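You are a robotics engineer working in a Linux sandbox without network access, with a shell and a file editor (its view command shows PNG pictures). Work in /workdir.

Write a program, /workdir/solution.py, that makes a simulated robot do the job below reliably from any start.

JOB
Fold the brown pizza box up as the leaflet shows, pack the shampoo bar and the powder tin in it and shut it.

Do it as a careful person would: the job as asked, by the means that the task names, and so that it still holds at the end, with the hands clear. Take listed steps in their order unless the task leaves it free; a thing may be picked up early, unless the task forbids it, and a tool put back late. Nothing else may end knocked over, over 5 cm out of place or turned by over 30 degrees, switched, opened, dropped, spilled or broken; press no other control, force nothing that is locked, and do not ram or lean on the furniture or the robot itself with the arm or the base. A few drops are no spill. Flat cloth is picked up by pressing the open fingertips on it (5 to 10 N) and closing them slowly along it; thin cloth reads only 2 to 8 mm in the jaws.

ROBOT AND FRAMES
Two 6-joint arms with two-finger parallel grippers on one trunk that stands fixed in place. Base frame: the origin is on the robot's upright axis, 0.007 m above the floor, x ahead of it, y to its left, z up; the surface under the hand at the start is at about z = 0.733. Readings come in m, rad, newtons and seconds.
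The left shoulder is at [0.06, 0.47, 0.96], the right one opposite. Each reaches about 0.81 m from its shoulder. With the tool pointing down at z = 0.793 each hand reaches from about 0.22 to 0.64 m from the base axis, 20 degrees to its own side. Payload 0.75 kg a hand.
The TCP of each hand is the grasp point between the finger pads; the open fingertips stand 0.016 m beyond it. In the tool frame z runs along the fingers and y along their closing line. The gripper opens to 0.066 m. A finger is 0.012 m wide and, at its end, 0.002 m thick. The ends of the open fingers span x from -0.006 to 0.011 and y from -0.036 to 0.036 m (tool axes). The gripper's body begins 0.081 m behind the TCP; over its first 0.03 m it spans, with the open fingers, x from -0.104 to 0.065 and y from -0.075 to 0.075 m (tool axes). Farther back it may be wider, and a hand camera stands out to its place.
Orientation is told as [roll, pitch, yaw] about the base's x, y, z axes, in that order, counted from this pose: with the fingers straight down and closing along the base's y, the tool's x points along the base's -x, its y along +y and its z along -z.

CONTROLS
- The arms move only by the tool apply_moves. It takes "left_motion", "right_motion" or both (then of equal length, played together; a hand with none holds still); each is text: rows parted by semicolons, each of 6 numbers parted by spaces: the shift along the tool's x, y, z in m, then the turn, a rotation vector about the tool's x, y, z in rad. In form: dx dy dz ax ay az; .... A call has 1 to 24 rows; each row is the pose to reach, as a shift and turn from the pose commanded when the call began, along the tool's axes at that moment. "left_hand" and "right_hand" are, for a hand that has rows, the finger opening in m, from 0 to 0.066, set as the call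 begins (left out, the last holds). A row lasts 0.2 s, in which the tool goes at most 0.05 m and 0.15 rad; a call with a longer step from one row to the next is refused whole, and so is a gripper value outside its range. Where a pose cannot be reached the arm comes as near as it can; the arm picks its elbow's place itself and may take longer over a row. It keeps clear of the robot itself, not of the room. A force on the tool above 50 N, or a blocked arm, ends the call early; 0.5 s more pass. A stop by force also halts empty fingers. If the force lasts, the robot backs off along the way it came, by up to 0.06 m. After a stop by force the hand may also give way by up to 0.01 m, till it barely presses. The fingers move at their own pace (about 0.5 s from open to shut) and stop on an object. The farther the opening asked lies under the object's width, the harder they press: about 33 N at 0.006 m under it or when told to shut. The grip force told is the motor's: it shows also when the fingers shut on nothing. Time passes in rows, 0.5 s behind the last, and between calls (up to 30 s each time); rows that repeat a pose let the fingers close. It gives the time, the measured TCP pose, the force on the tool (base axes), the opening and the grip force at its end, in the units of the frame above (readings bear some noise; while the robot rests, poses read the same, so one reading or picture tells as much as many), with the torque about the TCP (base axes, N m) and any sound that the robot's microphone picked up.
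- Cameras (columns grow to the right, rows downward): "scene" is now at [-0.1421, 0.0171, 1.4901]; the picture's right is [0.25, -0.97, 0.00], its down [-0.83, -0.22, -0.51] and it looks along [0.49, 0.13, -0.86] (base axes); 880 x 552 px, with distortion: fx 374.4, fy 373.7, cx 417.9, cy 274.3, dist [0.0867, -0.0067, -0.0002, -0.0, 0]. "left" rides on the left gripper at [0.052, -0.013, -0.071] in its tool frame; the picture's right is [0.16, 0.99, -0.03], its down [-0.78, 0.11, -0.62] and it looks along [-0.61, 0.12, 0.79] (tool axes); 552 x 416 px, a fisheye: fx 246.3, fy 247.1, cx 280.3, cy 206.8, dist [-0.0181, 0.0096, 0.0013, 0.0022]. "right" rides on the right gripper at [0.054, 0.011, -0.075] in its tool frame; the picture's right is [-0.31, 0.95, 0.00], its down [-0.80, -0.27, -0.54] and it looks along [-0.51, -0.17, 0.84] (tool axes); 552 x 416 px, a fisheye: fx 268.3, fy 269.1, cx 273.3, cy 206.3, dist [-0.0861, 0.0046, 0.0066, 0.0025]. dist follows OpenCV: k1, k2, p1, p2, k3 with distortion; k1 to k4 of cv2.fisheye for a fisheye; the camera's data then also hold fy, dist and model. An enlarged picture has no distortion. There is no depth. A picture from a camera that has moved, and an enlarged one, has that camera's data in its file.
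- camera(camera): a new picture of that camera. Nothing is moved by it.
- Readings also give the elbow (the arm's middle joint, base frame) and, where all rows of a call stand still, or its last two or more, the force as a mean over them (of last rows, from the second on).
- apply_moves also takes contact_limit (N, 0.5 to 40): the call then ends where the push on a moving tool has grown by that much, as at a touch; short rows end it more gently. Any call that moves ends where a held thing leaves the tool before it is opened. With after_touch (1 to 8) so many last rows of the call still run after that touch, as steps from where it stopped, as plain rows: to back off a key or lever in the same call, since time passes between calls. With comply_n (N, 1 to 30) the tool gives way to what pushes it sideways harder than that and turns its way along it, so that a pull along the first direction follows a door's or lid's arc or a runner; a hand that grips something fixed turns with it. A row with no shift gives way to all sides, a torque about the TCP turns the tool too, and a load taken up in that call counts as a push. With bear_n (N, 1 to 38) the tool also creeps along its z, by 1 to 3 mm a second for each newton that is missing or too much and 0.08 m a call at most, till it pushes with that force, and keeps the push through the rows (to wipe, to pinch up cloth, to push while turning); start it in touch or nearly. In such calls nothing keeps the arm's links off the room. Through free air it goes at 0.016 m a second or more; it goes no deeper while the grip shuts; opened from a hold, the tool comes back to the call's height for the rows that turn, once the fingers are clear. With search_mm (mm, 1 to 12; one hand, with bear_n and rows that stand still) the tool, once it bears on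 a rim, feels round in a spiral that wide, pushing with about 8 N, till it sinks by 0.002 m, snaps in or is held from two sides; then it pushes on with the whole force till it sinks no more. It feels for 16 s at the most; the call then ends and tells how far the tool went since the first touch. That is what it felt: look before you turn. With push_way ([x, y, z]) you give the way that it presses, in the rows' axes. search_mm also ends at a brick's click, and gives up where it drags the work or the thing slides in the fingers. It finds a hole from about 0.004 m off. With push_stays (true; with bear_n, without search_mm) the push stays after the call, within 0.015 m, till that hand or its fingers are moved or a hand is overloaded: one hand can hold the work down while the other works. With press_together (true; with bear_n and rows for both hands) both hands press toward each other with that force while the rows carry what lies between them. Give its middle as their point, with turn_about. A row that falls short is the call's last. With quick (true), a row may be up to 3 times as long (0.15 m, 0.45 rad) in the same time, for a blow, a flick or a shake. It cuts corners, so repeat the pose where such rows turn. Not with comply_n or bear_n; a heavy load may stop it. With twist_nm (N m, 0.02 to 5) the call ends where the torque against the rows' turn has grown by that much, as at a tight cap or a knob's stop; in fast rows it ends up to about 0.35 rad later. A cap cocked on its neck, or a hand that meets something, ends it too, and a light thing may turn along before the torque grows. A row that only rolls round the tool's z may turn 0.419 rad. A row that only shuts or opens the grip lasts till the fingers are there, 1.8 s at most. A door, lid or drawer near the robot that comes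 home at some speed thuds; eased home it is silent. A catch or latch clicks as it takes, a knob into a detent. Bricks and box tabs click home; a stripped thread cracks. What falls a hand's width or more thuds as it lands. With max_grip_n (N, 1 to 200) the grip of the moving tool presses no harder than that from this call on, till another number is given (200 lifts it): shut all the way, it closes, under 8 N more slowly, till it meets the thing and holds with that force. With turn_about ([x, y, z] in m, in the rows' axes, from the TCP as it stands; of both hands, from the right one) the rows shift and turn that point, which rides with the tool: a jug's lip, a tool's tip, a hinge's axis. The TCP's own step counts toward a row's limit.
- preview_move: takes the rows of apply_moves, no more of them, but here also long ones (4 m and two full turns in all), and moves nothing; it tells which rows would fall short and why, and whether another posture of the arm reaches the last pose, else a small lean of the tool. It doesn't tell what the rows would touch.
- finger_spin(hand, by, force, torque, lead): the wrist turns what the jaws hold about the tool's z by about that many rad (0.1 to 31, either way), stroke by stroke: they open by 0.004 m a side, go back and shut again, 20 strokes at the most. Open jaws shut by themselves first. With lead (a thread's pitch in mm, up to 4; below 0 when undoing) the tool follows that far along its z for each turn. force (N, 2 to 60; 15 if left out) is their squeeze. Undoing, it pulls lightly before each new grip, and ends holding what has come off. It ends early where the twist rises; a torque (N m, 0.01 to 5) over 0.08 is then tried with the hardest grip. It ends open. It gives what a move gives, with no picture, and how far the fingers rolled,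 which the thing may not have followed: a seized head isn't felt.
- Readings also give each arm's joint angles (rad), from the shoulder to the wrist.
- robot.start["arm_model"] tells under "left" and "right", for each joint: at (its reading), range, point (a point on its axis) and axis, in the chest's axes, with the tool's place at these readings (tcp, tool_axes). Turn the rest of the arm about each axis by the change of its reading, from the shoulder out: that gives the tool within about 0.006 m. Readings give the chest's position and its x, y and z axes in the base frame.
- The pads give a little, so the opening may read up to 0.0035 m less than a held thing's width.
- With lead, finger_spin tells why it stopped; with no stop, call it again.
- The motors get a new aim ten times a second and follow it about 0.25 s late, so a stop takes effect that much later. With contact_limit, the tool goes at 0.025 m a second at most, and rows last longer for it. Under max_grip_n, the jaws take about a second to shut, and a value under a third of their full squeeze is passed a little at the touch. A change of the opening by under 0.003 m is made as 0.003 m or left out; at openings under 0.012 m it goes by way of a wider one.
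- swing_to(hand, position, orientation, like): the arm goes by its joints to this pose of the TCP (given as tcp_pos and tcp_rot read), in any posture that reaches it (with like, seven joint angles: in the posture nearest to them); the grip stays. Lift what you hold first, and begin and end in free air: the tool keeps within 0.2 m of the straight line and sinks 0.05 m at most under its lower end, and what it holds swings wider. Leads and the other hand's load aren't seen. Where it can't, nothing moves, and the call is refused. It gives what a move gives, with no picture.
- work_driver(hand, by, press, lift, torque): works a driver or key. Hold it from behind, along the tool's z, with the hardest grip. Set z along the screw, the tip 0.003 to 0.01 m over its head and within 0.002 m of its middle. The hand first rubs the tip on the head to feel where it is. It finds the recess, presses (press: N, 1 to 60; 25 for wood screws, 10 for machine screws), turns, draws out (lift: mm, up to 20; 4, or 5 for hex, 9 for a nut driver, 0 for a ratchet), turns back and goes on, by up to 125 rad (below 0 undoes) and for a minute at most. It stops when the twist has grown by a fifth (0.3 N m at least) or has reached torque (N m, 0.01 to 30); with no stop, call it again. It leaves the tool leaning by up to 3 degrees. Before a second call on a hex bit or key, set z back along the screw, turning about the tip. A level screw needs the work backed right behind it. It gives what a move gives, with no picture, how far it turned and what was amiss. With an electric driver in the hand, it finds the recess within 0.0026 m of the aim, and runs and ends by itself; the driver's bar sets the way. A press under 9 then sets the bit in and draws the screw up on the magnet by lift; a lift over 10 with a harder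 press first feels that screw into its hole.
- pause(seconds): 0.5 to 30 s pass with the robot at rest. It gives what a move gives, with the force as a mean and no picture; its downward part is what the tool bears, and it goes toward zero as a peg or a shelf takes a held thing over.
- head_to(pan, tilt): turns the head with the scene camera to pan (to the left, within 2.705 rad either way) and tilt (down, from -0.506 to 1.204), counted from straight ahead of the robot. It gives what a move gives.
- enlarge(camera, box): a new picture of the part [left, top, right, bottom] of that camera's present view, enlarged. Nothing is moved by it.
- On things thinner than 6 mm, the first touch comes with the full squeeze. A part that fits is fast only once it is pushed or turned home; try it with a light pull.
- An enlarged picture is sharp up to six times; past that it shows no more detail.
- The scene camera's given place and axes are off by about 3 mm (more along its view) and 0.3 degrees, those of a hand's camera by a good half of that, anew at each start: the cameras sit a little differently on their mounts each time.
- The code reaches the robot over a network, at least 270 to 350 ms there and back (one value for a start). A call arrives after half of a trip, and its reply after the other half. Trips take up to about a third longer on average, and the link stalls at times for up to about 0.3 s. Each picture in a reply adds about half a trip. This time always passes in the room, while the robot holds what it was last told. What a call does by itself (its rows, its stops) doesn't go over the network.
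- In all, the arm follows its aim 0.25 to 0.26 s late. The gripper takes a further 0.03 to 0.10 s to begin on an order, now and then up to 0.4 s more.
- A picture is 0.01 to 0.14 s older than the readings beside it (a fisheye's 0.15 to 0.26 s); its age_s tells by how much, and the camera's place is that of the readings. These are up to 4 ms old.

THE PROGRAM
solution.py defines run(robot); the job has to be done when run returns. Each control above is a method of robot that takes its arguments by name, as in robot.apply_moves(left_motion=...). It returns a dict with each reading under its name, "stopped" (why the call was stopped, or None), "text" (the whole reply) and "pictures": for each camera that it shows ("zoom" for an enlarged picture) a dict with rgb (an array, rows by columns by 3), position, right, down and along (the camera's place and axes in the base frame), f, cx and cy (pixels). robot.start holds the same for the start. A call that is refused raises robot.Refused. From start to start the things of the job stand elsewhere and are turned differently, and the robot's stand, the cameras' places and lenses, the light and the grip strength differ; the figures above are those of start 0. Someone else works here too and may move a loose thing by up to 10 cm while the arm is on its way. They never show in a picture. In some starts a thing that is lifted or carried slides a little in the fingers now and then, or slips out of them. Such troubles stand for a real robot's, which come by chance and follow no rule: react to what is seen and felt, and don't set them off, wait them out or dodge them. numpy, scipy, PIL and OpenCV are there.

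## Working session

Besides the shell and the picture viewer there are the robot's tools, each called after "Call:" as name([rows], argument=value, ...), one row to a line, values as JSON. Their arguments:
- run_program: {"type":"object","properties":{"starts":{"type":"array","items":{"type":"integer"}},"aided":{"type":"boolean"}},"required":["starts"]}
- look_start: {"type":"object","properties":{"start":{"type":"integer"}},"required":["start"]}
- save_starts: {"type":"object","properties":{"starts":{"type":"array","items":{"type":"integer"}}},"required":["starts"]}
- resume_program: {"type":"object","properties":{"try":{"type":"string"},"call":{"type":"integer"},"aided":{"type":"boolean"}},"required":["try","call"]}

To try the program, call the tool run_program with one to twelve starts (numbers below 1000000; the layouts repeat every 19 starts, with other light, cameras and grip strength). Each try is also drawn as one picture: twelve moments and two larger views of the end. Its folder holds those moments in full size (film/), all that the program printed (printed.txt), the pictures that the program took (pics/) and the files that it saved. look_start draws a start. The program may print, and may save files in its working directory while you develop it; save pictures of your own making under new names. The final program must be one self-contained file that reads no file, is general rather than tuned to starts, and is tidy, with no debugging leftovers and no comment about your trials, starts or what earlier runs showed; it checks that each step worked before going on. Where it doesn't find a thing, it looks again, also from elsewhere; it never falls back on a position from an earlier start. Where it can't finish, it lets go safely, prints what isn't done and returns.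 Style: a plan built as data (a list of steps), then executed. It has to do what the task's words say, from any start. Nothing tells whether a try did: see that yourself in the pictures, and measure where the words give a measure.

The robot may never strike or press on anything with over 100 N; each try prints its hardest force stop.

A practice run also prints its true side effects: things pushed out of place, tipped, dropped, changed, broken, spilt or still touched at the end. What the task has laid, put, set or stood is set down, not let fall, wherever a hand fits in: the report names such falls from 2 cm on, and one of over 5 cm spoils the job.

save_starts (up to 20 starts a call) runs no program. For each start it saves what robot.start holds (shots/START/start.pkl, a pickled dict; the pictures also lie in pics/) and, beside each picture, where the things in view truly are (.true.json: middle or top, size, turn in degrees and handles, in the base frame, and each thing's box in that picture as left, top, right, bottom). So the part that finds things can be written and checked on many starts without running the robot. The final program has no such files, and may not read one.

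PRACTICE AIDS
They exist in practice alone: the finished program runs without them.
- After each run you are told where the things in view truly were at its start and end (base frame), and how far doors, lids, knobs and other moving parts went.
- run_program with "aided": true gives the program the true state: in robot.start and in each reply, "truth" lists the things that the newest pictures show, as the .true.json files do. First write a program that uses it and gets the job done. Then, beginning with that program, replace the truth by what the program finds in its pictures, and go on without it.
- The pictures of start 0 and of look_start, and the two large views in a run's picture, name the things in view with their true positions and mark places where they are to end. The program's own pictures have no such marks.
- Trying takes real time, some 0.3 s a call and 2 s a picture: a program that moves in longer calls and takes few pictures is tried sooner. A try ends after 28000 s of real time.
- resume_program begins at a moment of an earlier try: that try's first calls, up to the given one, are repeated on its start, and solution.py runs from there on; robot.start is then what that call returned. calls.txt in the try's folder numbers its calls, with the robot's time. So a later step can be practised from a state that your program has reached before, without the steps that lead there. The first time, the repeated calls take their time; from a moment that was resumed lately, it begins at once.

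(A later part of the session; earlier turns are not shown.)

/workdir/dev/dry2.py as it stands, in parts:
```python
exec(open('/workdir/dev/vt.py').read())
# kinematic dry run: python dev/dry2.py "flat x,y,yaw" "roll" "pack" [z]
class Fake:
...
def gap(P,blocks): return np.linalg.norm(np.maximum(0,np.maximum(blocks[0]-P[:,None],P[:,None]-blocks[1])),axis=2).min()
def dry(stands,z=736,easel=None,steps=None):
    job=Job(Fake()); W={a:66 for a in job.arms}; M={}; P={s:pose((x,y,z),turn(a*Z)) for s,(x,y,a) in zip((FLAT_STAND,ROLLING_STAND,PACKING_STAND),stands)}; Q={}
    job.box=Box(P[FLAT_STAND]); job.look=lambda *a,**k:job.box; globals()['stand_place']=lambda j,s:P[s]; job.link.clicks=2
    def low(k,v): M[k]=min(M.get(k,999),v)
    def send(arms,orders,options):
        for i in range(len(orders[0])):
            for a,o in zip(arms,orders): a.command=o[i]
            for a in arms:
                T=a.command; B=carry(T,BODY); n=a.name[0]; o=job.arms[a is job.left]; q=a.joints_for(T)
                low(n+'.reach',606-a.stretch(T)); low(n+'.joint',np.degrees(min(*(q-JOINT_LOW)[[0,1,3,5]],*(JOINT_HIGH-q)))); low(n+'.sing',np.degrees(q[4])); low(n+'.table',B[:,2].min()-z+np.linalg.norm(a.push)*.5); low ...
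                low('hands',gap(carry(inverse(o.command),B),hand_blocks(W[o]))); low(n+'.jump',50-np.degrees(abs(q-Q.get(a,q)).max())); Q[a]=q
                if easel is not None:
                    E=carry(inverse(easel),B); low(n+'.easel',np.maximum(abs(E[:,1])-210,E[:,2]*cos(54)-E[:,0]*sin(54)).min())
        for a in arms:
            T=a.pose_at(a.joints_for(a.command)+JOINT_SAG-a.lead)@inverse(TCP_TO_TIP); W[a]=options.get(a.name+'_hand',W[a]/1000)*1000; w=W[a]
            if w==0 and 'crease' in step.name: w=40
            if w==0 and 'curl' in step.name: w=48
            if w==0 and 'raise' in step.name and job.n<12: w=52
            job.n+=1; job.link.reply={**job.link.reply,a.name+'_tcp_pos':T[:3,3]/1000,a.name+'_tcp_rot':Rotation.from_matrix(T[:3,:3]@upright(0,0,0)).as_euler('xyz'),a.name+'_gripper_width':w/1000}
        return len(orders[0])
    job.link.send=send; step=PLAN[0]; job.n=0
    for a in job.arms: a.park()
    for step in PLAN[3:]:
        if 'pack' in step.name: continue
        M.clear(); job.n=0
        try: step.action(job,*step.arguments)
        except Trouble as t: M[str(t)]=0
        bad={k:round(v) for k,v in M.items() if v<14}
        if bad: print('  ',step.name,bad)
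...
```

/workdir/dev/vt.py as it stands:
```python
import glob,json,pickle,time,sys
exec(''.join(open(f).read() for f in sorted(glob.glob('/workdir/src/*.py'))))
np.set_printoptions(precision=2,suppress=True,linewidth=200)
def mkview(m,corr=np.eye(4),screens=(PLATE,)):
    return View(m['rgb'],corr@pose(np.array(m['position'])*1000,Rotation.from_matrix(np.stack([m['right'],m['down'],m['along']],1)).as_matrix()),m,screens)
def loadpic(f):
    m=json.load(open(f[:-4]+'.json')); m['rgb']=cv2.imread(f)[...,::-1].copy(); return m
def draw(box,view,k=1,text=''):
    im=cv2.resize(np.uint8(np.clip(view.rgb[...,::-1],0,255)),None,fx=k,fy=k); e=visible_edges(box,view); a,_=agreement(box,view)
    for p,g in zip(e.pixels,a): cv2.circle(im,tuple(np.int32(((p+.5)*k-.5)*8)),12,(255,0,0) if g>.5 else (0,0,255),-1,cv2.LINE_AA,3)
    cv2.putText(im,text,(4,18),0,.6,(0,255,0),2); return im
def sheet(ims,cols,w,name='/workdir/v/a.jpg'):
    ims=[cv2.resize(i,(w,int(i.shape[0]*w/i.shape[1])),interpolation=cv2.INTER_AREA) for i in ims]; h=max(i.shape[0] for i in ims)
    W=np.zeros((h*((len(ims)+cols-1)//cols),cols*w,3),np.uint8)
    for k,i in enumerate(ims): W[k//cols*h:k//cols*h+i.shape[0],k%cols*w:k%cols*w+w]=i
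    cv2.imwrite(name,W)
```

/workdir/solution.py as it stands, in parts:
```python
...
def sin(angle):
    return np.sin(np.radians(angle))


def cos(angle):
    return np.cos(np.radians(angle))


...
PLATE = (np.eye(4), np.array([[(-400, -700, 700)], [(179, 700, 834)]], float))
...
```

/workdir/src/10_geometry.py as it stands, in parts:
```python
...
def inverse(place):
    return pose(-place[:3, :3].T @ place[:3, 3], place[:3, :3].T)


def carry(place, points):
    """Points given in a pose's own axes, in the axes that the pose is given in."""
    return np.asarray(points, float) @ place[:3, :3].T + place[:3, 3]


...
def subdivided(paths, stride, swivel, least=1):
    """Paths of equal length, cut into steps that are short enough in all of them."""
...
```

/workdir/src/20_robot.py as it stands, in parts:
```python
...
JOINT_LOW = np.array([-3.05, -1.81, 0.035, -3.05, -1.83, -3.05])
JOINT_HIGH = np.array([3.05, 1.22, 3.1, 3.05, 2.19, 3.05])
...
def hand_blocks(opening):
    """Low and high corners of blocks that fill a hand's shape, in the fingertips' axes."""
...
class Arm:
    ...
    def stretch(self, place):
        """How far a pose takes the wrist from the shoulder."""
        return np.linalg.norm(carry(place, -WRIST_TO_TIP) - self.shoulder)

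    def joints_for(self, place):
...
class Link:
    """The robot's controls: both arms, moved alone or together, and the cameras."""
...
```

```bash
cd /workdir && python - <<'P'
s=open('dev/dry2.py').read()
a=s.index("    def low(k,v)"); b=s.index("        for a in arms:\n            T=a.pose_at")
s=s[:a]+'''    def low(k,v):
        if v<M.get(k,(999,))[0]:
            f=sys._getframe()
            while f and f.f_code is not step.action.__code__: f=f.f_back
            M[k]=(v,f.f_lineno-f.f_code.co_firstlineno if f else 0)
    def play(*strokes,**k):
        for row in zip(*subdivided([[s.arm.aim,*s.path] for s in strokes],20,6)):
            N={a:a.aim for a in job.arms}; N.update({s.arm:T for s,T in zip(strokes,row)})
            for s in strokes:
                a=s.arm; T=N[a]; B=carry(T,BODY); n=a.name[0]; o=job.arms[a is job.left]
                low(n+'.reach',606-a.stretch(T)); low(n+'.table',B[:,2].min()-z+5); low(n+'.plate',gap(B,PLATE[1])); low('hands',gap(carry(inverse(N[o]),B),hand_blocks(W[o])))
                if easel is not None:
                    E=carry(inverse(easel),B); low(n+'.easel',np.maximum(abs(E[:,1])-210,E[:,2]*cos(54)-E[:,0]*sin(54)).min())
        Link.play(job.link,*strokes,**k)
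    job.link.play=play
    def send(arms,orders,options):
        for a,o in zip(arms,orders):
            for T in o:
                a.command=T; n=a.name[0]; q=a.joints_for(T); low(n+'.sing',np.degrees(q[4])); low(n+'.jump',50-np.degrees(abs(q-Q.get(a,q)).max())); Q[a]=q
                for j in range(6): low(f'{n}.q{j}',np.degrees(min(q[j]-JOINT_LOW[j],JOINT_HIGH[j]-q[j]))*2)
'''+s[b:]
s=s.replace("M[str(t)]=0","M[str(t)]=(0,0)").replace("bad={k:round(v) for k,v in M.items() if v<14}","bad=' '.join(f'{k}={round(v)}@{l}' for k,(v,l) in M.items() if v<14)")
open('dev/dry2.py','w').write(s)
P
cat > dry.sh <<'E'
python dev/dry2.py "(390,-185,3),(380,-170,3),(372,-100,3)" "(378,-320,-15),(365,-215,-7),(370,-215,-7),(646,-350,-21)" "(405,-185,20),(390,-160,15),(380,-100,12)"
E
sh dry.sh
```

```text
((390, -185, 3), (380, -170, 3), (372, -100, 3))
   fold the near front ear in hands=0@15
   fold the far front ear in hands=0@10
   curl the front edge hands=14@3
   roll the front wall over the ears hands=0@9 l.sing=6@15
   lock its tabs hands=0@7 l.sing=9@13
   fold the near wing hands=0@11 r.reach=13@14 r.q5=11@20
((378, -320, -15), (365, -215, -7), (370, -215, -7), (646, -350, -21))
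   raise the near side r.plate=8@7
   fold the far back ear in l.reach=13@8 l.q1=-13@8
   fold the near front ear in hands=0@13
   fold the far front ear in hands=0@10
   curl the front edge l.reach=13@3 l.q1=-10@3
   roll the front wall over the ears hands=0@9 l.q1=10@16
   lock its tabs hands=3@7 l.sing=11@13
   fold the near wing hands=0@11 l.q1=9@11 r.plate=8@16 r.q5=10@20
   crease the near wing r.plate=11@17
   fold the far wing r.easel=11@14
   crease the far wing r.easel=14@17
   crease the lid r.q5=9@11
   shut the lid l.q1=9@37
((405, -185, 20), (390, -160, 15), (380, -100, 12))
   raise the far side r.sing=12@14
   crease the far side r.sing=12@14
   crease the near side r.q1=10@14
   fold the far back ear in l.sing=12@8
   fold the near front ear in hands=0@15
   fold the far front ear in hands=0@10
   curl the front edge hands=7@3 l.sing=13@3
   roll the front wall over the ears hands=0@9 l.sing=2@15
   lock its tabs hands=0@7 l.sing=9@13
   fold the near wing hands=0@11
   fold the far wing r.reach=10@14 r.q1=12@14
```

```bash
cd /workdir && ls && ls src dev && wc -l src/* && cat src/10_geometry.py src/20_robot.py
```

```text
dev
dry.sh
geo.py
mk.sh
mont.py
pics
rect.py
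runs
shots
show.sh
solution.py
src
start0
tab.py
v
dev:
cal0.py
cal1.py
cal2.py
dry.py
dry2.py
e1.py
e10.py
e11.py
e12.py
e13.py
e14.py
e15.py
e16.py
e17.py
e18.py
e19.py
e2.py
e20.py
e21.py
e22.py
e23.py
e24.py
e25.py
e26.py
e27.py
e28.py
e29.py
e3.py
e30.py
e31.py
e4.py
e5.py
e6.py
e7.py
e8.py
e9.py
id.py
id2.py
id3.py
lay.py
lib0.py
lib1.py
lib2.py
t1.py
t2.py
vt.py

src:
10_geometry.py
20_robot.py
30_box.py
40_vision.py
50_job.py
60_fold.py
90_plan.py
  117 src/10_geometry.py
  206 src/20_robot.py
  118 src/30_box.py
  170 src/40_vision.py
  191 src/50_job.py
  434 src/60_fold.py
   92 src/90_plan.py
 1328 total
"""Folds the pizza box, packs the shampoo bar and the powder tin in it and shuts it.

Lengths are in mm, forces in N and angles in degrees; only the arms' joint angles are in rad.
A pose is a 4 x 4 matrix. The job is the list PLAN at the end, which run() works through.
"""
import copy
import itertools
import re
from collections import namedtuple

import cv2
import numpy as np
from scipy.ndimage import map_coordinates
from scipy.optimize import least_squares
from scipy.spatial import cKDTree
from scipy.spatial.transform import Rotation


class Trouble(Exception):
    """The step in hand cannot go on as planned."""


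# ------------------------------------------------------------------------------------ geometry

X, Y, Z = np.eye(3)


def sin(angle):
    return np.sin(np.radians(angle))


def cos(angle):
    return np.cos(np.radians(angle))


def unit(vector):
    return vector / np.maximum(np.linalg.norm(vector, axis=-1, keepdims=True), 1e-9)


def heading(vector):
    return np.degrees(np.arctan2(vector[1], vector[0]))


def turn(vector):
    """The rotation matrix of a rotation vector."""
    return cv2.Rodrigues(np.radians(np.asarray(vector, float)))[0]


def turn_of(axes):
    """The rotation vector of a rotation matrix or a pose."""
    return Rotation.from_matrix(axes[:3, :3]).as_rotvec(degrees=True)


def pose(point=(0, 0, 0), axes=np.eye(3)):
    result = np.eye(4)
    result[:3, :3], result[:3, 3] = axes, point
    return result


def inverse(place):
    return pose(-place[:3, :3].T @ place[:3, 3], place[:3, :3].T)


def carry(place, points):
    """Points given in a pose's own axes, in the axes that the pose is given in."""
    return np.asarray(points, float) @ place[:3, :3].T + place[:3, 3]


def swung(point, vector):
    """The motion that turns things about a point."""
    return pose(point, turn(vector)) @ pose(-np.asarray(point, float))


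def shifted(place, by):
    return pose(by) @ place


def nudge(numbers):
    """The pose of three shifts and a rotation vector."""
    return pose(numbers[:3], turn(numbers[3:6]))


def difference(start, end):
    """The shift and rotation vector from one pose to another, in the axes of the first."""
    change = inverse(start) @ end
    return np.r_[change[:3, 3], turn_of(change)]


def subdivided(paths, stride, swivel, least=1):
    """Paths of equal length, cut into steps that are short enough in all of them."""
    result = [[] for _ in paths]
    for index in range(len(paths[0]) - 1):
        changes = np.array([difference(path[index], path[index + 1]) for path in paths])
        sizes = np.linalg.norm(changes.reshape(-1, 2, 3), axis=2) / (stride, swivel)
        count = max(least, int(np.ceil(sizes.max())))
        for rows, path, change in zip(result, paths, changes):
            rows += [path[index] @ nudge(change * k / count) for k in range(1, count + 1)]
    return result


def upright(toward_x, toward_y, spin):
    """Axes of a hand whose body leans toward +x and +y; at spin 0 it closes along y."""
    return turn(-toward_y * X) @ turn(toward_x * Y) @ turn(spin * Z) @ np.diag([-1., 1, -1])


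def leaning(azimuth, lean, spin=0):
    """Axes of a hand whose body leans toward an azimuth; at spin 0 its camera is underneath."""
    return turn(azimuth * Z) @ upright(lean, 0, spin + 180)


def pointing(along, closing):
    """Axes of a hand from the way of its fingers and their closing line."""
    along = unit(np.asarray(along, float))
    closing = unit(closing - along * np.dot(closing, along))
    return np.stack([np.cross(closing, along), closing, along], axis=1)


# --------------------------------------------------------------------------------------- robot

UPPER_ARM, FOREARM, ELBOW_SKEW = 305.85, 300.0, 0.196
TCP_TO_TIP = pose((3, 0, 16))
WRIST_TO_TIP = np.array([3, 0, 215.7])
JOINT_LOW = np.array([-3.05, -1.81, 0.035, -3.05, -1.83, -3.05])
JOINT_HIGH = np.array([3.05, 1.22, 3.1, 3.05, 2.19, 3.05])
JOINT_LAG = np.array([5.4, 12.5, 6.5, 2, 1.3, 6]) / 1000
JOINT_SAG = np.array([0, 9, -4, 0, 6, 0]) / 1000
JOINT_STIFFNESS = np.array([43, 265, 227, 78, 37, 10.4]) * 1000
WIDE_OPEN, FULL_SQUEEZE = 66, 200
ROWS_PER_CALL, ROW_STRIDE, ROW_SWIVEL = 24, 46, 8.2
HAND_BODY = (((-36, -78, -128), (30, 78, -97)), ((35, -26, -104), (63, 26, -76)),
             ((-107, -22, -166), (-43, 22, -121)), ((-36, -40, -216), (30, 40, -128)))
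FINGER_LEVELS = (0, 5, 10, 16, 22, 29, 36, 44, 53, 97)
NO_PUSH = np.zeros(3)

Stroke = namedtuple('Stroke', 'arm path push', defaults=[None])


def hand_blocks(opening):
    """Low and high corners of blocks that fill a hand's shape, in the fingertips' axes."""
    blocks = list(HAND_BODY)
    for start, end in zip(FINGER_LEVELS, FINGER_LEVELS[1:]):
        half, thick = (np.interp(end, (0, 53, 97), sizes) for sizes in ((5.5, 24, 28), (3, 24, 27)))
        for inner in (opening / 2, -opening / 2 - thick):
            blocks.append(((-half, inner, -end), (half, inner + thick, -start)))
    return np.array(blocks, float).swapaxes(0, 1)


class Arm:
    """One arm. Its poses are those of the point between the fingertips."""

    def __init__(self, link, name):
        self.link, self.name = link, name
        self.sense = 1 if name == 'right' else -1
        self.shoulder = np.array([60, -470 * self.sense, 960.])
        self.offsets, self.mount = np.zeros(6), np.eye(4)
        self.lead, self.push = np.zeros(6), NO_PUSH
        self.command = self.aim = self.first_reading = self.reading
        self.wanted = self.joints_for(self.aim)

    def told(self, key):
        return np.array(self.link.reply[f'{self.name}_{key}'], float)

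    @property
    def reading(self):
        axes = Rotation.from_euler('xyz', self.told('tcp_rot')).as_matrix() @ upright(0, 0, 0)
        return pose(self.told('tcp_pos') * 1000, axes) @ TCP_TO_TIP

    @property
    def tip(self):
        """Where the fingertips truly are."""
        return self.pose_at(self.joints_for(self.reading) + self.offsets)

    @property
    def opening(self):
        return float(self.told('gripper_width')) * 1000

    def chain(self, joints):
        """Each joint's axis and a point on it, and the pose of the fingertips."""
        angles = np.degrees(joints + (0, ELBOW_SKEW, -ELBOW_SKEW, 0, 0, 0))
        ways = (self.sense * Z, Y, Y, self.sense * Z, Y, self.sense * Z)
        axes, point, lines = np.eye(3), self.shoulder, []
        for angle, way, length in zip(angles, ways, (0, UPPER_ARM, FOREARM, 0, 0, 0)):
            lines.append((axes @ way, point))
            axes = axes @ turn(angle * way)
            point = point + length * axes[:, 2]
        return np.array(lines), pose(point + axes @ WRIST_TO_TIP, axes)

    def pose_at(self, joints):
        return self.chain(joints)[1]

    def stretch(self, place):
        """How far a pose takes the wrist from the shoulder."""
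        return np.linalg.norm(carry(place, -WRIST_TO_TIP) - self.shoulder)

    def joints_for(self, place):
        wrist = carry(place, -WRIST_TO_TIP) - self.shoulder
        straightness = (wrist @ wrist - UPPER_ARM ** 2 - FOREARM ** 2) / (2 * UPPER_ARM * FOREARM)
        bend = np.arccos(np.clip(straightness, -1, 1))
        waist = np.arctan2(wrist[1], wrist[0])
        upper = (np.arctan2(np.hypot(*wrist[:2]), wrist[2])
                 - np.arctan2(FOREARM * np.sin(bend), UPPER_ARM + FOREARM * np.cos(bend)))
        hand = (turn(np.degrees(waist) * Z) @ turn(np.degrees(upper + bend) * Y)).T @ place[:3, :3]
        return np.array([self.sense * waist, upper - ELBOW_SKEW, bend + ELBOW_SKEW,
                         self.sense * np.arctan2(hand[1, 2], hand[0, 2]),
                         np.arccos(np.clip(hand[2, 2], -1, 1)),
                         self.sense * np.arctan2(hand[2, 1], -hand[2, 0])])

    def leeway(self, place):
        """Least angle (rad) by which a pose stays off the joints' ends and a straight arm."""
        joints = self.joints_for(place)
        return min(*(joints - JOINT_LOW), *(JOINT_HIGH - joints),
                   joints[2] - ELBOW_SKEW - 0.1, joints[4] - 0.05)

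    def orders_for(self, path, push):
        """What to command so that the soft joints follow a path and end pushing as asked."""
        push = self.push if push is None else np.asarray(push, float)
        orders = []
        for place, force in zip(path, np.linspace(self.push, push, len(path) + 1)[1:]):
            joints = self.joints_for(place)
            lines = self.chain(joints)[0]
            joints += np.cross(lines[:, 0], place[:3, 3] - lines[:, 1]) @ force / JOINT_STIFFNESS
            self.lead = np.clip(self.lead + 4 * (joints - self.wanted), -JOINT_LAG, JOINT_LAG)
            self.wanted = joints
            orders.append(self.pose_at(joints - self.offsets - JOINT_SAG + self.lead))
        self.aim, self.push = path[-1], push
        return orders

    def move(self, *path, push=None, grip=None, squeeze=FULL_SQUEEZE, **pace):
        """Goes through the poses in straight lines; with none it stays and works the grip."""
        options = {} if grip is None else {f'{self.name}_hand': min(grip, WIDE_OPEN) / 1000,
                                           'max_grip_n': squeeze}
        self.link.play(Stroke(self, path or [self.aim], push), options=options, **pace)

    def travel(self, *path, grip=None):
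        """Goes through free air, rolling the hand the way round that its wrist allows."""
        route = []
        for start, end in zip((self.aim, *path), path):
            rolls = self.joints_for(start)[5], self.joints_for(end)[5]
            tilt = unit(np.cross(start[:3, 2], end[:3, 2])) * np.degrees(
                np.arccos(np.clip(start[:3, 2] @ end[:3, 2], -1, 1)))
            way = end[:3, 3] - start[:3, 3]
            count = 1 + int(max(np.linalg.norm(way) / 35, np.linalg.norm(tilt) / 5,
                                abs(rolls[1] - rolls[0]) / 0.11))
            for share in np.arange(1, count) / count:
                joints = self.joints_for(pose(start[:3, 3] + share * way,
                                              turn(share * tilt) @ start[:3, :3]))
                joints[5] = np.interp(share, (0, 1), rolls)
                joints[1:3] += np.array([-0.5, 1]) * max(0, 0.35 - joints[2])
                route.append(self.pose_at(joints))
            route.append(end)
        self.move(*route, push=NO_PUSH, grip=grip, stride=42, swivel=7.8)

    def settle(self):
        """Comes at the aim with every joint from a known side, to tell what is truly commanded."""
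        aim = self.aim
        aside = self.pose_at(self.joints_for(aim) - 2.5 * JOINT_LAG * (1, 1, -1, 1, 1, 1))
        self.move(aside, aside, aim, aim, aim)
        self.command = self.pose_at(self.joints_for(self.reading) - JOINT_SAG + self.lead)

    def hop(self, target, level, grip=None):
        """Rises to a height, crosses over and comes down to a pose in free air."""
        above = [shifted(place, (level - place[2, 3]) * Z)
                 for place in (self.aim, target) if place[2, 3] < level - 1]
        self.travel(*above, target, grip=grip)
        self.settle()

    def park(self):
        rest = pose((300, -500 * self.sense, 1020), upright(0, 0, 0))
        if not np.allclose(self.aim, rest):
            self.travel(rest)


class Link:
    """The robot's controls: both arms, moved alone or together, and the cameras."""

    def __init__(self, robot):
        self.robot, self.reply = robot, robot.start
        self.left, self.right = Arm(self, 'left'), Arm(self, 'right')
        self.clicks = 0

    def call(self, control, **arguments):
        try:
            reply = getattr(self.robot, control)(**arguments)
        except self.robot.Refused as refusal:
            raise Trouble(f'{control} was refused: {refusal}') from refusal
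        self.reply = {**self.reply, **reply}
        self.clicks += str(reply.get('heard')).count('click')
        return reply

    def play(self, *strokes, options=None, stride=30, swivel=5.7, rows=1):
        """Plays the strokes together, with at least so many rows from one pose to the next."""
        arms = [stroke.arm for stroke in strokes]
        paths = subdivided([[stroke.arm.aim, *stroke.path] for stroke in strokes],
                           stride, swivel, rows)
        for arm, path in zip(arms, paths):
            if max(map(arm.stretch, path)) > UPPER_ARM + FOREARM + 1:
                raise Trouble(f'the work is out of reach of the {arm.name} hand')
        orders = [stroke.arm.orders_for(path, stroke.push) for stroke, path in zip(strokes, paths)]
        while orders[0]:
            orders = subdivided([[arm.command, *rest] for arm, rest in zip(arms, orders)],
                                ROW_STRIDE, ROW_SWIVEL)
            done = self.send(arms, [rest[:ROWS_PER_CALL] for rest in orders], options or {})
            orders = [rest[done:] for rest in orders]

    def send(self, arms, orders, options):
        """One call of apply_moves. Returns how many of its rows were done."""
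        scale = np.repeat([0.001, np.radians(1)], 3)
        motions = {f'{arm.name}_motion': '; '.join(
            ' '.join(f'{number:.6f}' for number in difference(arm.command, row) * scale)
            for row in rows) for arm, rows in zip(arms, orders)}
        stopped = self.call('apply_moves', **motions, **options)['stopped']
        for arm, rows in zip(arms, orders):
            arm.command = arm.reading if stopped else rows[-1]
        if not stopped:
            return len(orders[0])
        row = re.search(r'row (\d+)', stopped)
        if row and 'left the tool' in stopped:
            return int(row[1]) - 1
        for arm in arms:
            arm.aim, arm.push = arm.tip, NO_PUSH
        raise Trouble(stopped)
```

```bash
cd /workdir && cat src/30_box.py src/40_vision.py
```

```text
# ------------------------------------------------------------------------------------- the box
# The box's own axes start on the table under the middle of its base: x goes to the far side and
# y to the front wall. Outlines are those of the flat blank and begin with the panel's crease.

Panel = namedtuple('Panel', 'parent crease outline')
CARD = 3.0
HALF_WIDTH, HALF_LENGTH, WALL = 81.5, 76.6, 48.0
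EAR_CREASE, ROLL_CREASE, FRONT_EDGE, LID_CREASE, FLAP_CREASE = 73.3, 131.4, 177.5, -124.6, -267.7
SIDES, ENDS = {'far': 1, 'near': -1}, {'front': 1, 'back': -1}


def blank_panels():
    def strip(parent, crease, start, end, half, end_half):
        return Panel(parent, crease,
                     np.array([(-half, start), (half, start), (end_half, end), (-end_half, end)]))

    panels = {
        'base': strip(None, None, -HALF_LENGTH, HALF_LENGTH, HALF_WIDTH, HALF_WIDTH),
        'front wall': strip('base', 'front wall', HALF_LENGTH, HALF_LENGTH + WALL, 82.3, 82.3),
        'wall top': strip('front wall', 'roll', HALF_LENGTH + WALL, ROLL_CREASE, 78.5, 78.5),
        'inner wall': strip('wall top', 'roll', ROLL_CREASE, FRONT_EDGE, 78.5, 76),
        'back wall': strip('base', 'back wall', -HALF_LENGTH, LID_CREASE, HALF_WIDTH, HALF_WIDTH),
        'lid': strip('back wall', 'lid', LID_CREASE, FLAP_CREASE, 77, 77),
        'flap': strip('lid', 'flap', FLAP_CREASE, -306.8, 72.5, 61)}
    for side, sign in SIDES.items():
        for name, parent, outline in (
                ('side', 'base', [(81.5, -73.3), (81.5, 73.3), (129.6, 73.3), (129.6, -73.3)]),
                ('front ear', f'{side} side',
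                 [(84.4, 73.3), (127.7, 73.3), (127.7, 112.5), (117.8, 132.9), (84.4, 132.9)]),
                ('back ear', f'{side} side',
                 [(84.4, -73.3), (127.7, -73.3), (127.7, -108), (118, -128.7), (84.4, -128.7)]),
                ('wing', 'lid', [(77, -260.5), (77, -130.5), (88, -133), (97, -140), (105.5, -151),
                                 (117.3, -174), (117.3, -245)])):
            name = f'{side} {name}'
            panels[name] = Panel(parent, name, np.array(outline) * (sign, 1))
    return panels


def outward_normals(outline):
    normals = unit(np.roll(outline, -1, axis=0) - outline) @ [[0, -1], [1, 0]]
    return normals * np.sign(normals[0] @ (outline[0] - outline.mean(axis=0)))


def half_planes(outline):
    normals = outward_normals(outline)
    return np.resize(np.c_[normals, np.sum(normals * outline, axis=1)], (7, 3)).T


def within_panels(flat):
    """For each panel, which of its row of points (x, y of the flat blank) lie on it."""
    return (flat @ BOUNDS[:, :2] < BOUNDS[:, 2:]).all(axis=2)


def edge_samples(spacing=7):
    """Points along all outlines: each one's panel, place and outward normal."""
    rows = []
    for index, (_, _, outline) in enumerate(PANELS.values()):
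        for start, end, normal in zip(outline, np.roll(outline, -1, 0), outward_normals(outline)):
            count = max(1, int(np.linalg.norm(end - start) / spacing))
            rows += [(index, *(start + (end - start) * (k + 0.5) / count), 0, *normal, 0)
                     for k in range(count)]
    rows = np.array(rows)
    return rows[:, 0].astype(int), rows[:, 1:4], rows[:, 4:]


PANELS = blank_panels()
CREASES = {name: (np.r_[outline[0], 0], np.cross(Z, np.r_[outward_normals(outline)[0], 0]))
           for name, (_, _, outline) in PANELS.items()}
BOUNDS = np.array([half_planes(panel.outline) for panel in PANELS.values()])
EDGE_PANEL, EDGE_POINT, EDGE_NORMAL = edge_samples()
EDGE_IS_CUT = ~within_panels((EDGE_POINT + EDGE_NORMAL)[None, :, :2]).any(axis=0)


class Box:
    """Where the box stands and how far each of its creases is folded."""

    def __init__(self, place, angles=None):
        self.place = place
        self.angles = angles or {panel.crease: 0.0 for panel in PANELS.values()}

    def at(self, point, axes=np.eye(3)):
        return self.place @ pose(point, axes)

    def way(self, vector):
        return self.place[:3, :3] @ vector

    def folded(self, angles):
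        return Box(self.place, {**self.angles, **angles})

    def moved(self, place):
        return Box(place, self.angles)

    def frames(self):
        """For each panel, the pose that takes its flat outline to the middle of its card."""
        frames = {}
        for name, panel in PANELS.items():
            point, axis = CREASES[name]
            parent = frames[panel.parent] if panel.parent else self.at(CARD / 2 * Z)
            frames[name] = parent @ swung(point, axis * self.angles[panel.crease])
        return frames

    def stack(self):
        return np.array(list(self.frames().values()))

    def edge_points(self, chosen, flat):
        frames = self.stack()[EDGE_PANEL[chosen]]
        return np.einsum('nij,...nj->...ni', frames[:, :3, :3], flat) + frames[:, :3, 3]

    def first_hit(self, eye, points):
        """What share of the way to each point the line of sight goes before it meets card."""
        frames = self.stack()
        local = (np.r_[[eye], points] - frames[:, None, :3, 3]) @ frames[:, :3, :3]
        start, way = local[:, :1], local[:, 1:] - local[:, :1]
        share = (np.sign(start[..., 2]) * CARD / 2 - start[..., 2]) / (way[..., 2] + 1e-9)
        met = within_panels((start + share[..., None] * way)[..., :2]) & (share > 0)
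        return np.where(met, share, np.inf).min(axis=0)


# ------------------------------------------------------------------------------ seeing the box

PLATE = (np.eye(4), np.array([[(-400, -700, 700)], [(179, 700, 834)]], float))
EDGE_BLEED = 0.55
SLIDING, FLOATING = (0, 1, 5), (0, 1, 2, 3, 4, 5)

Edges = namedtuple('Edges', 'chosen flat pixels normals weights')


def sample(image, pixels):
    return map_coordinates(image, [pixels[..., 1], pixels[..., 0]], order=1, mode='nearest')


def blurred(image, sigma):
    return cv2.GaussianBlur(image, (0, 0), sigma)


class View:
    """A picture with its camera's pose and lens, and the robot's blocks that stand in its way."""

    def __init__(self, rgb, place, lens, screens=()):
        self.rgb, self.place, self.lens, self.screens = np.float32(rgb), place, lens, screens
        self.eye, self.size = place[:3, 3], np.array(rgb.shape[1::-1])
        red, _, blue = cv2.split(blurred(self.rgb, 0.7))
        cast = np.percentile((red / (blue + 1))[red >= 0.5 * np.percentile(red, 90)], 25)
        self.brown = (red - cast * blue) / (blurred(cv2.dilate(red, np.ones((13, 13))), 4) + 25)

    def moved(self, place, screens):
        """The same camera at another place, to tell what it would have in sight."""
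        other = copy.copy(self)
        other.place, other.eye, other.screens = place, place[:3, 3], screens
        return other

    def project(self, points):
        x, y, z = np.moveaxis(carry(inverse(self.place), points), -1, 0)
        radius, k = np.hypot(x, y) + 1e-9, self.lens.get('dist', (0, 0))
        if self.lens.get('model') == 'fisheye':
            slant = np.arctan2(radius, z)
        else:
            slant, k = radius / np.maximum(z, 1), k[:2]
        scale = slant * np.polyval([*k[::-1], 1], slant ** 2) / radius
        return np.stack([self.lens['cx'] + self.lens['f'] * scale * x,
                         self.lens['cy'] + self.lens.get('fy', self.lens['f']) * scale * y], -1)

    def shows(self, points):
        """Which points lie within the picture and not behind the robot."""
        pixels = self.project(points)
        seen = ((pixels > 5) & (pixels < self.size - 6)).all(axis=1)
        if self.lens.get('model') == 'fisheye':
            seen &= np.linalg.norm(pixels - self.size / 2, axis=1) < 0.48 * self.size[0]
        for place, corners in self.screens:
            eye = carry(inverse(place), self.eye)
            shares = (corners - eye)[:, None] / (carry(inverse(place), points) - eye + 1e-9)[:, None]
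            enter, leave = shares.min(axis=0).max(axis=2), shares.max(axis=0).min(axis=2)
            seen &= ~((0 < enter) & (enter < np.minimum(leave, 1))).any(axis=1)
        return seen

    def from_above(self, centre, reach, grain):
        """The same sight as a map of a level plane, with x down its rows and y along them."""
        counts = np.int32(np.array(reach) / grain)
        grid = np.mgrid[-counts[0]:counts[0] + 1, -counts[1]:counts[1] + 1, :1][..., 0]
        pixels = np.float32(self.project(centre + grain * np.moveaxis(grid, 0, -1)))
        drop = self.eye - centre
        smooth = blurred(self.rgb, 0.35 * grain * self.lens['f'] / np.linalg.norm(drop))
        rgb = cv2.remap(smooth, pixels, None, cv2.INTER_LINEAR, borderMode=cv2.BORDER_REPLICATE)
        row, column = counts + drop[:2] / grain
        lens = {'f': drop[2] / grain, 'cx': column, 'cy': row}
        return View(rgb, pose(self.eye, np.stack([Y, X, -Z], axis=1)), lens, self.screens)


def visible_edges(box, view):
    """The outline points at which a brown face ends against a dark cut or the background."""
    frames = box.stack()
    eyes = np.einsum('pji,pj->pi', frames[:, :3, :3], view.eye - frames[:, :3, 3])
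    sight = unit(eyes[EDGE_PANEL] - EDGE_POINT)
    flat = EDGE_POINT + np.sign(sight) * Z * CARD / 2
    points, beyond, along = box.edge_points(
        slice(None), np.array([flat, flat + 1.5 * EDGE_NORMAL, flat + np.cross(Z, EDGE_NORMAL)]))
    in_front, behind = box.first_hit(view.eye, np.r_[points, beyond]).reshape(2, -1)
    cut_shows = EDGE_IS_CUT & (np.sum(sight * EDGE_NORMAL, axis=1) > 0.25)
    chosen = np.flatnonzero((cut_shows | np.isinf(behind)) & (in_front > 0.998)
                            & (np.abs(sight[:, 2]) > 0.08))
    chosen = chosen[view.shows(points[chosen])]
    pixels, beyond, along = view.project(np.array([points, beyond, along])[:, chosen])
    normals = unit(along - pixels) @ [[0, 1], [-1, 0]]
    normals *= np.sign(np.sum(normals * (beyond - pixels), axis=1, keepdims=True))
    slant = np.sum(sight * np.cross(Z, EDGE_NORMAL), axis=1)[chosen]
    return Edges(chosen, flat[chosen], pixels, normals, np.sqrt(1 - slant ** 2))


def brown_drop(view, edges, offsets, span=1.2):
    """How much the brown falls off outward, at some offsets (pixels) from each edge point."""
    normals = edges.normals[:, None]
    pixels = edges.pixels[:, None] + np.asarray(offsets)[:, None] * normals
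    return sample(view.brown, pixels - span * normals) - sample(view.brown, pixels + span * normals)


def agreement(box, view):
    """How well the picture bears out each visible edge point (0 to 1), and their weights."""
    edges = visible_edges(box, view)
    drop = brown_drop(view, edges, (-1, 0, 1), span=2).max(axis=1)
    return np.clip(drop / 0.1, 0, 1), edges.weights


def support(box, view):
    agree, weights = agreement(box, view)
    return (agree - 0.4) @ weights


def likeness(box, view):
    agree, weights = agreement(box, view)
    return agree @ weights / (weights.sum() + 3)


def pulled(box, view, edges, targets, freedoms, creases, slack):
    """The box, changed so that its edges pass through the target pixels."""
    def changed(numbers):
        motion = np.zeros(6)
        motion[list(freedoms)] = numbers[:len(freedoms)]
        angles = {name: box.angles[name] + by for name, by in zip(creases, numbers[len(freedoms):])}
        return box.moved(box.place @ nudge(motion)).folded(angles)

    def misses(numbers):
        pixels = view.project(changed(numbers).edge_points(edges.chosen, edges.flat))
        return np.r_[np.sum((pixels - targets) * edges.normals, axis=1) * edges.weights,
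                     0.03 * numbers]

    start = np.zeros(len(freedoms) + len(creases))
    return changed(least_squares(misses, start, loss='cauchy', f_scale=slack, max_nfev=15).x)


def fitted(box, view, freedoms=SLIDING, creases=(), reaches=(20, 12, 6, 3)):
    """Draws the box onto the nearby edges of a picture, in rounds of shrinking reach (pixels)."""
    for reach in reaches:
        edges = visible_edges(box, view)
        offsets = np.linspace(-reach, reach, 49)
        drop = brown_drop(view, edges, offsets) * (1 - 0.3 * (offsets / max(reach, 12)) ** 2)
        best = offsets[drop.argmax(axis=1)]
        found = (drop.max(axis=1) > 0.035) & (np.abs(best) < reach)
        edges = Edges(*(part[found] for part in edges))
        targets = edges.pixels + (best[found, None] + EDGE_BLEED) * edges.normals
        box = pulled(box, view, edges, targets, freedoms, creases, reach / 5)
    return box


def searched(box, view, turns, freedoms=SLIDING):
    """Looks for the box all over a picture, turned by each of some angles."""
    slope = -np.dstack(np.gradient(blurred(view.brown, 2))[::-1])
    slope /= np.linalg.norm(slope, axis=2, keepdims=True) + 0.015
    margin = view.size // 2
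    slope = np.pad(slope, [(margin[1],) * 2, (margin[0],) * 2, (0, 0)])
    trials = []
    for angle in turns:
        turned = box.moved(box.at((0, 0, 0), turn(angle * Z)))
        edges = visible_edges(turned, view)
        stencil = np.zeros((*view.brown.shape, 2), np.float32)
        stencil[tuple(np.int32(edges.pixels.round()).T[::-1])] = edges.normals
        _, score, _, spot = cv2.minMaxLoc(cv2.matchTemplate(slope, stencil, cv2.TM_CCORR))
        trials.append((score, turned, edges, spot - margin))
    _, turned, edges, shift = max(trials, key=lambda trial: trial[0])
    return pulled(turned, view, edges, edges.pixels + shift, freedoms, (), 1000)


def scanned(box, view, crease, low, high):
    """The box with one crease at the angle, within limits, that suits the picture best."""
    step = 1 if crease in ('back wall', 'lid') else 2
    return max((box.folded({crease: angle}) for angle in np.arange(low, high + step, step)),
               key=lambda trial: support(trial, view))
```

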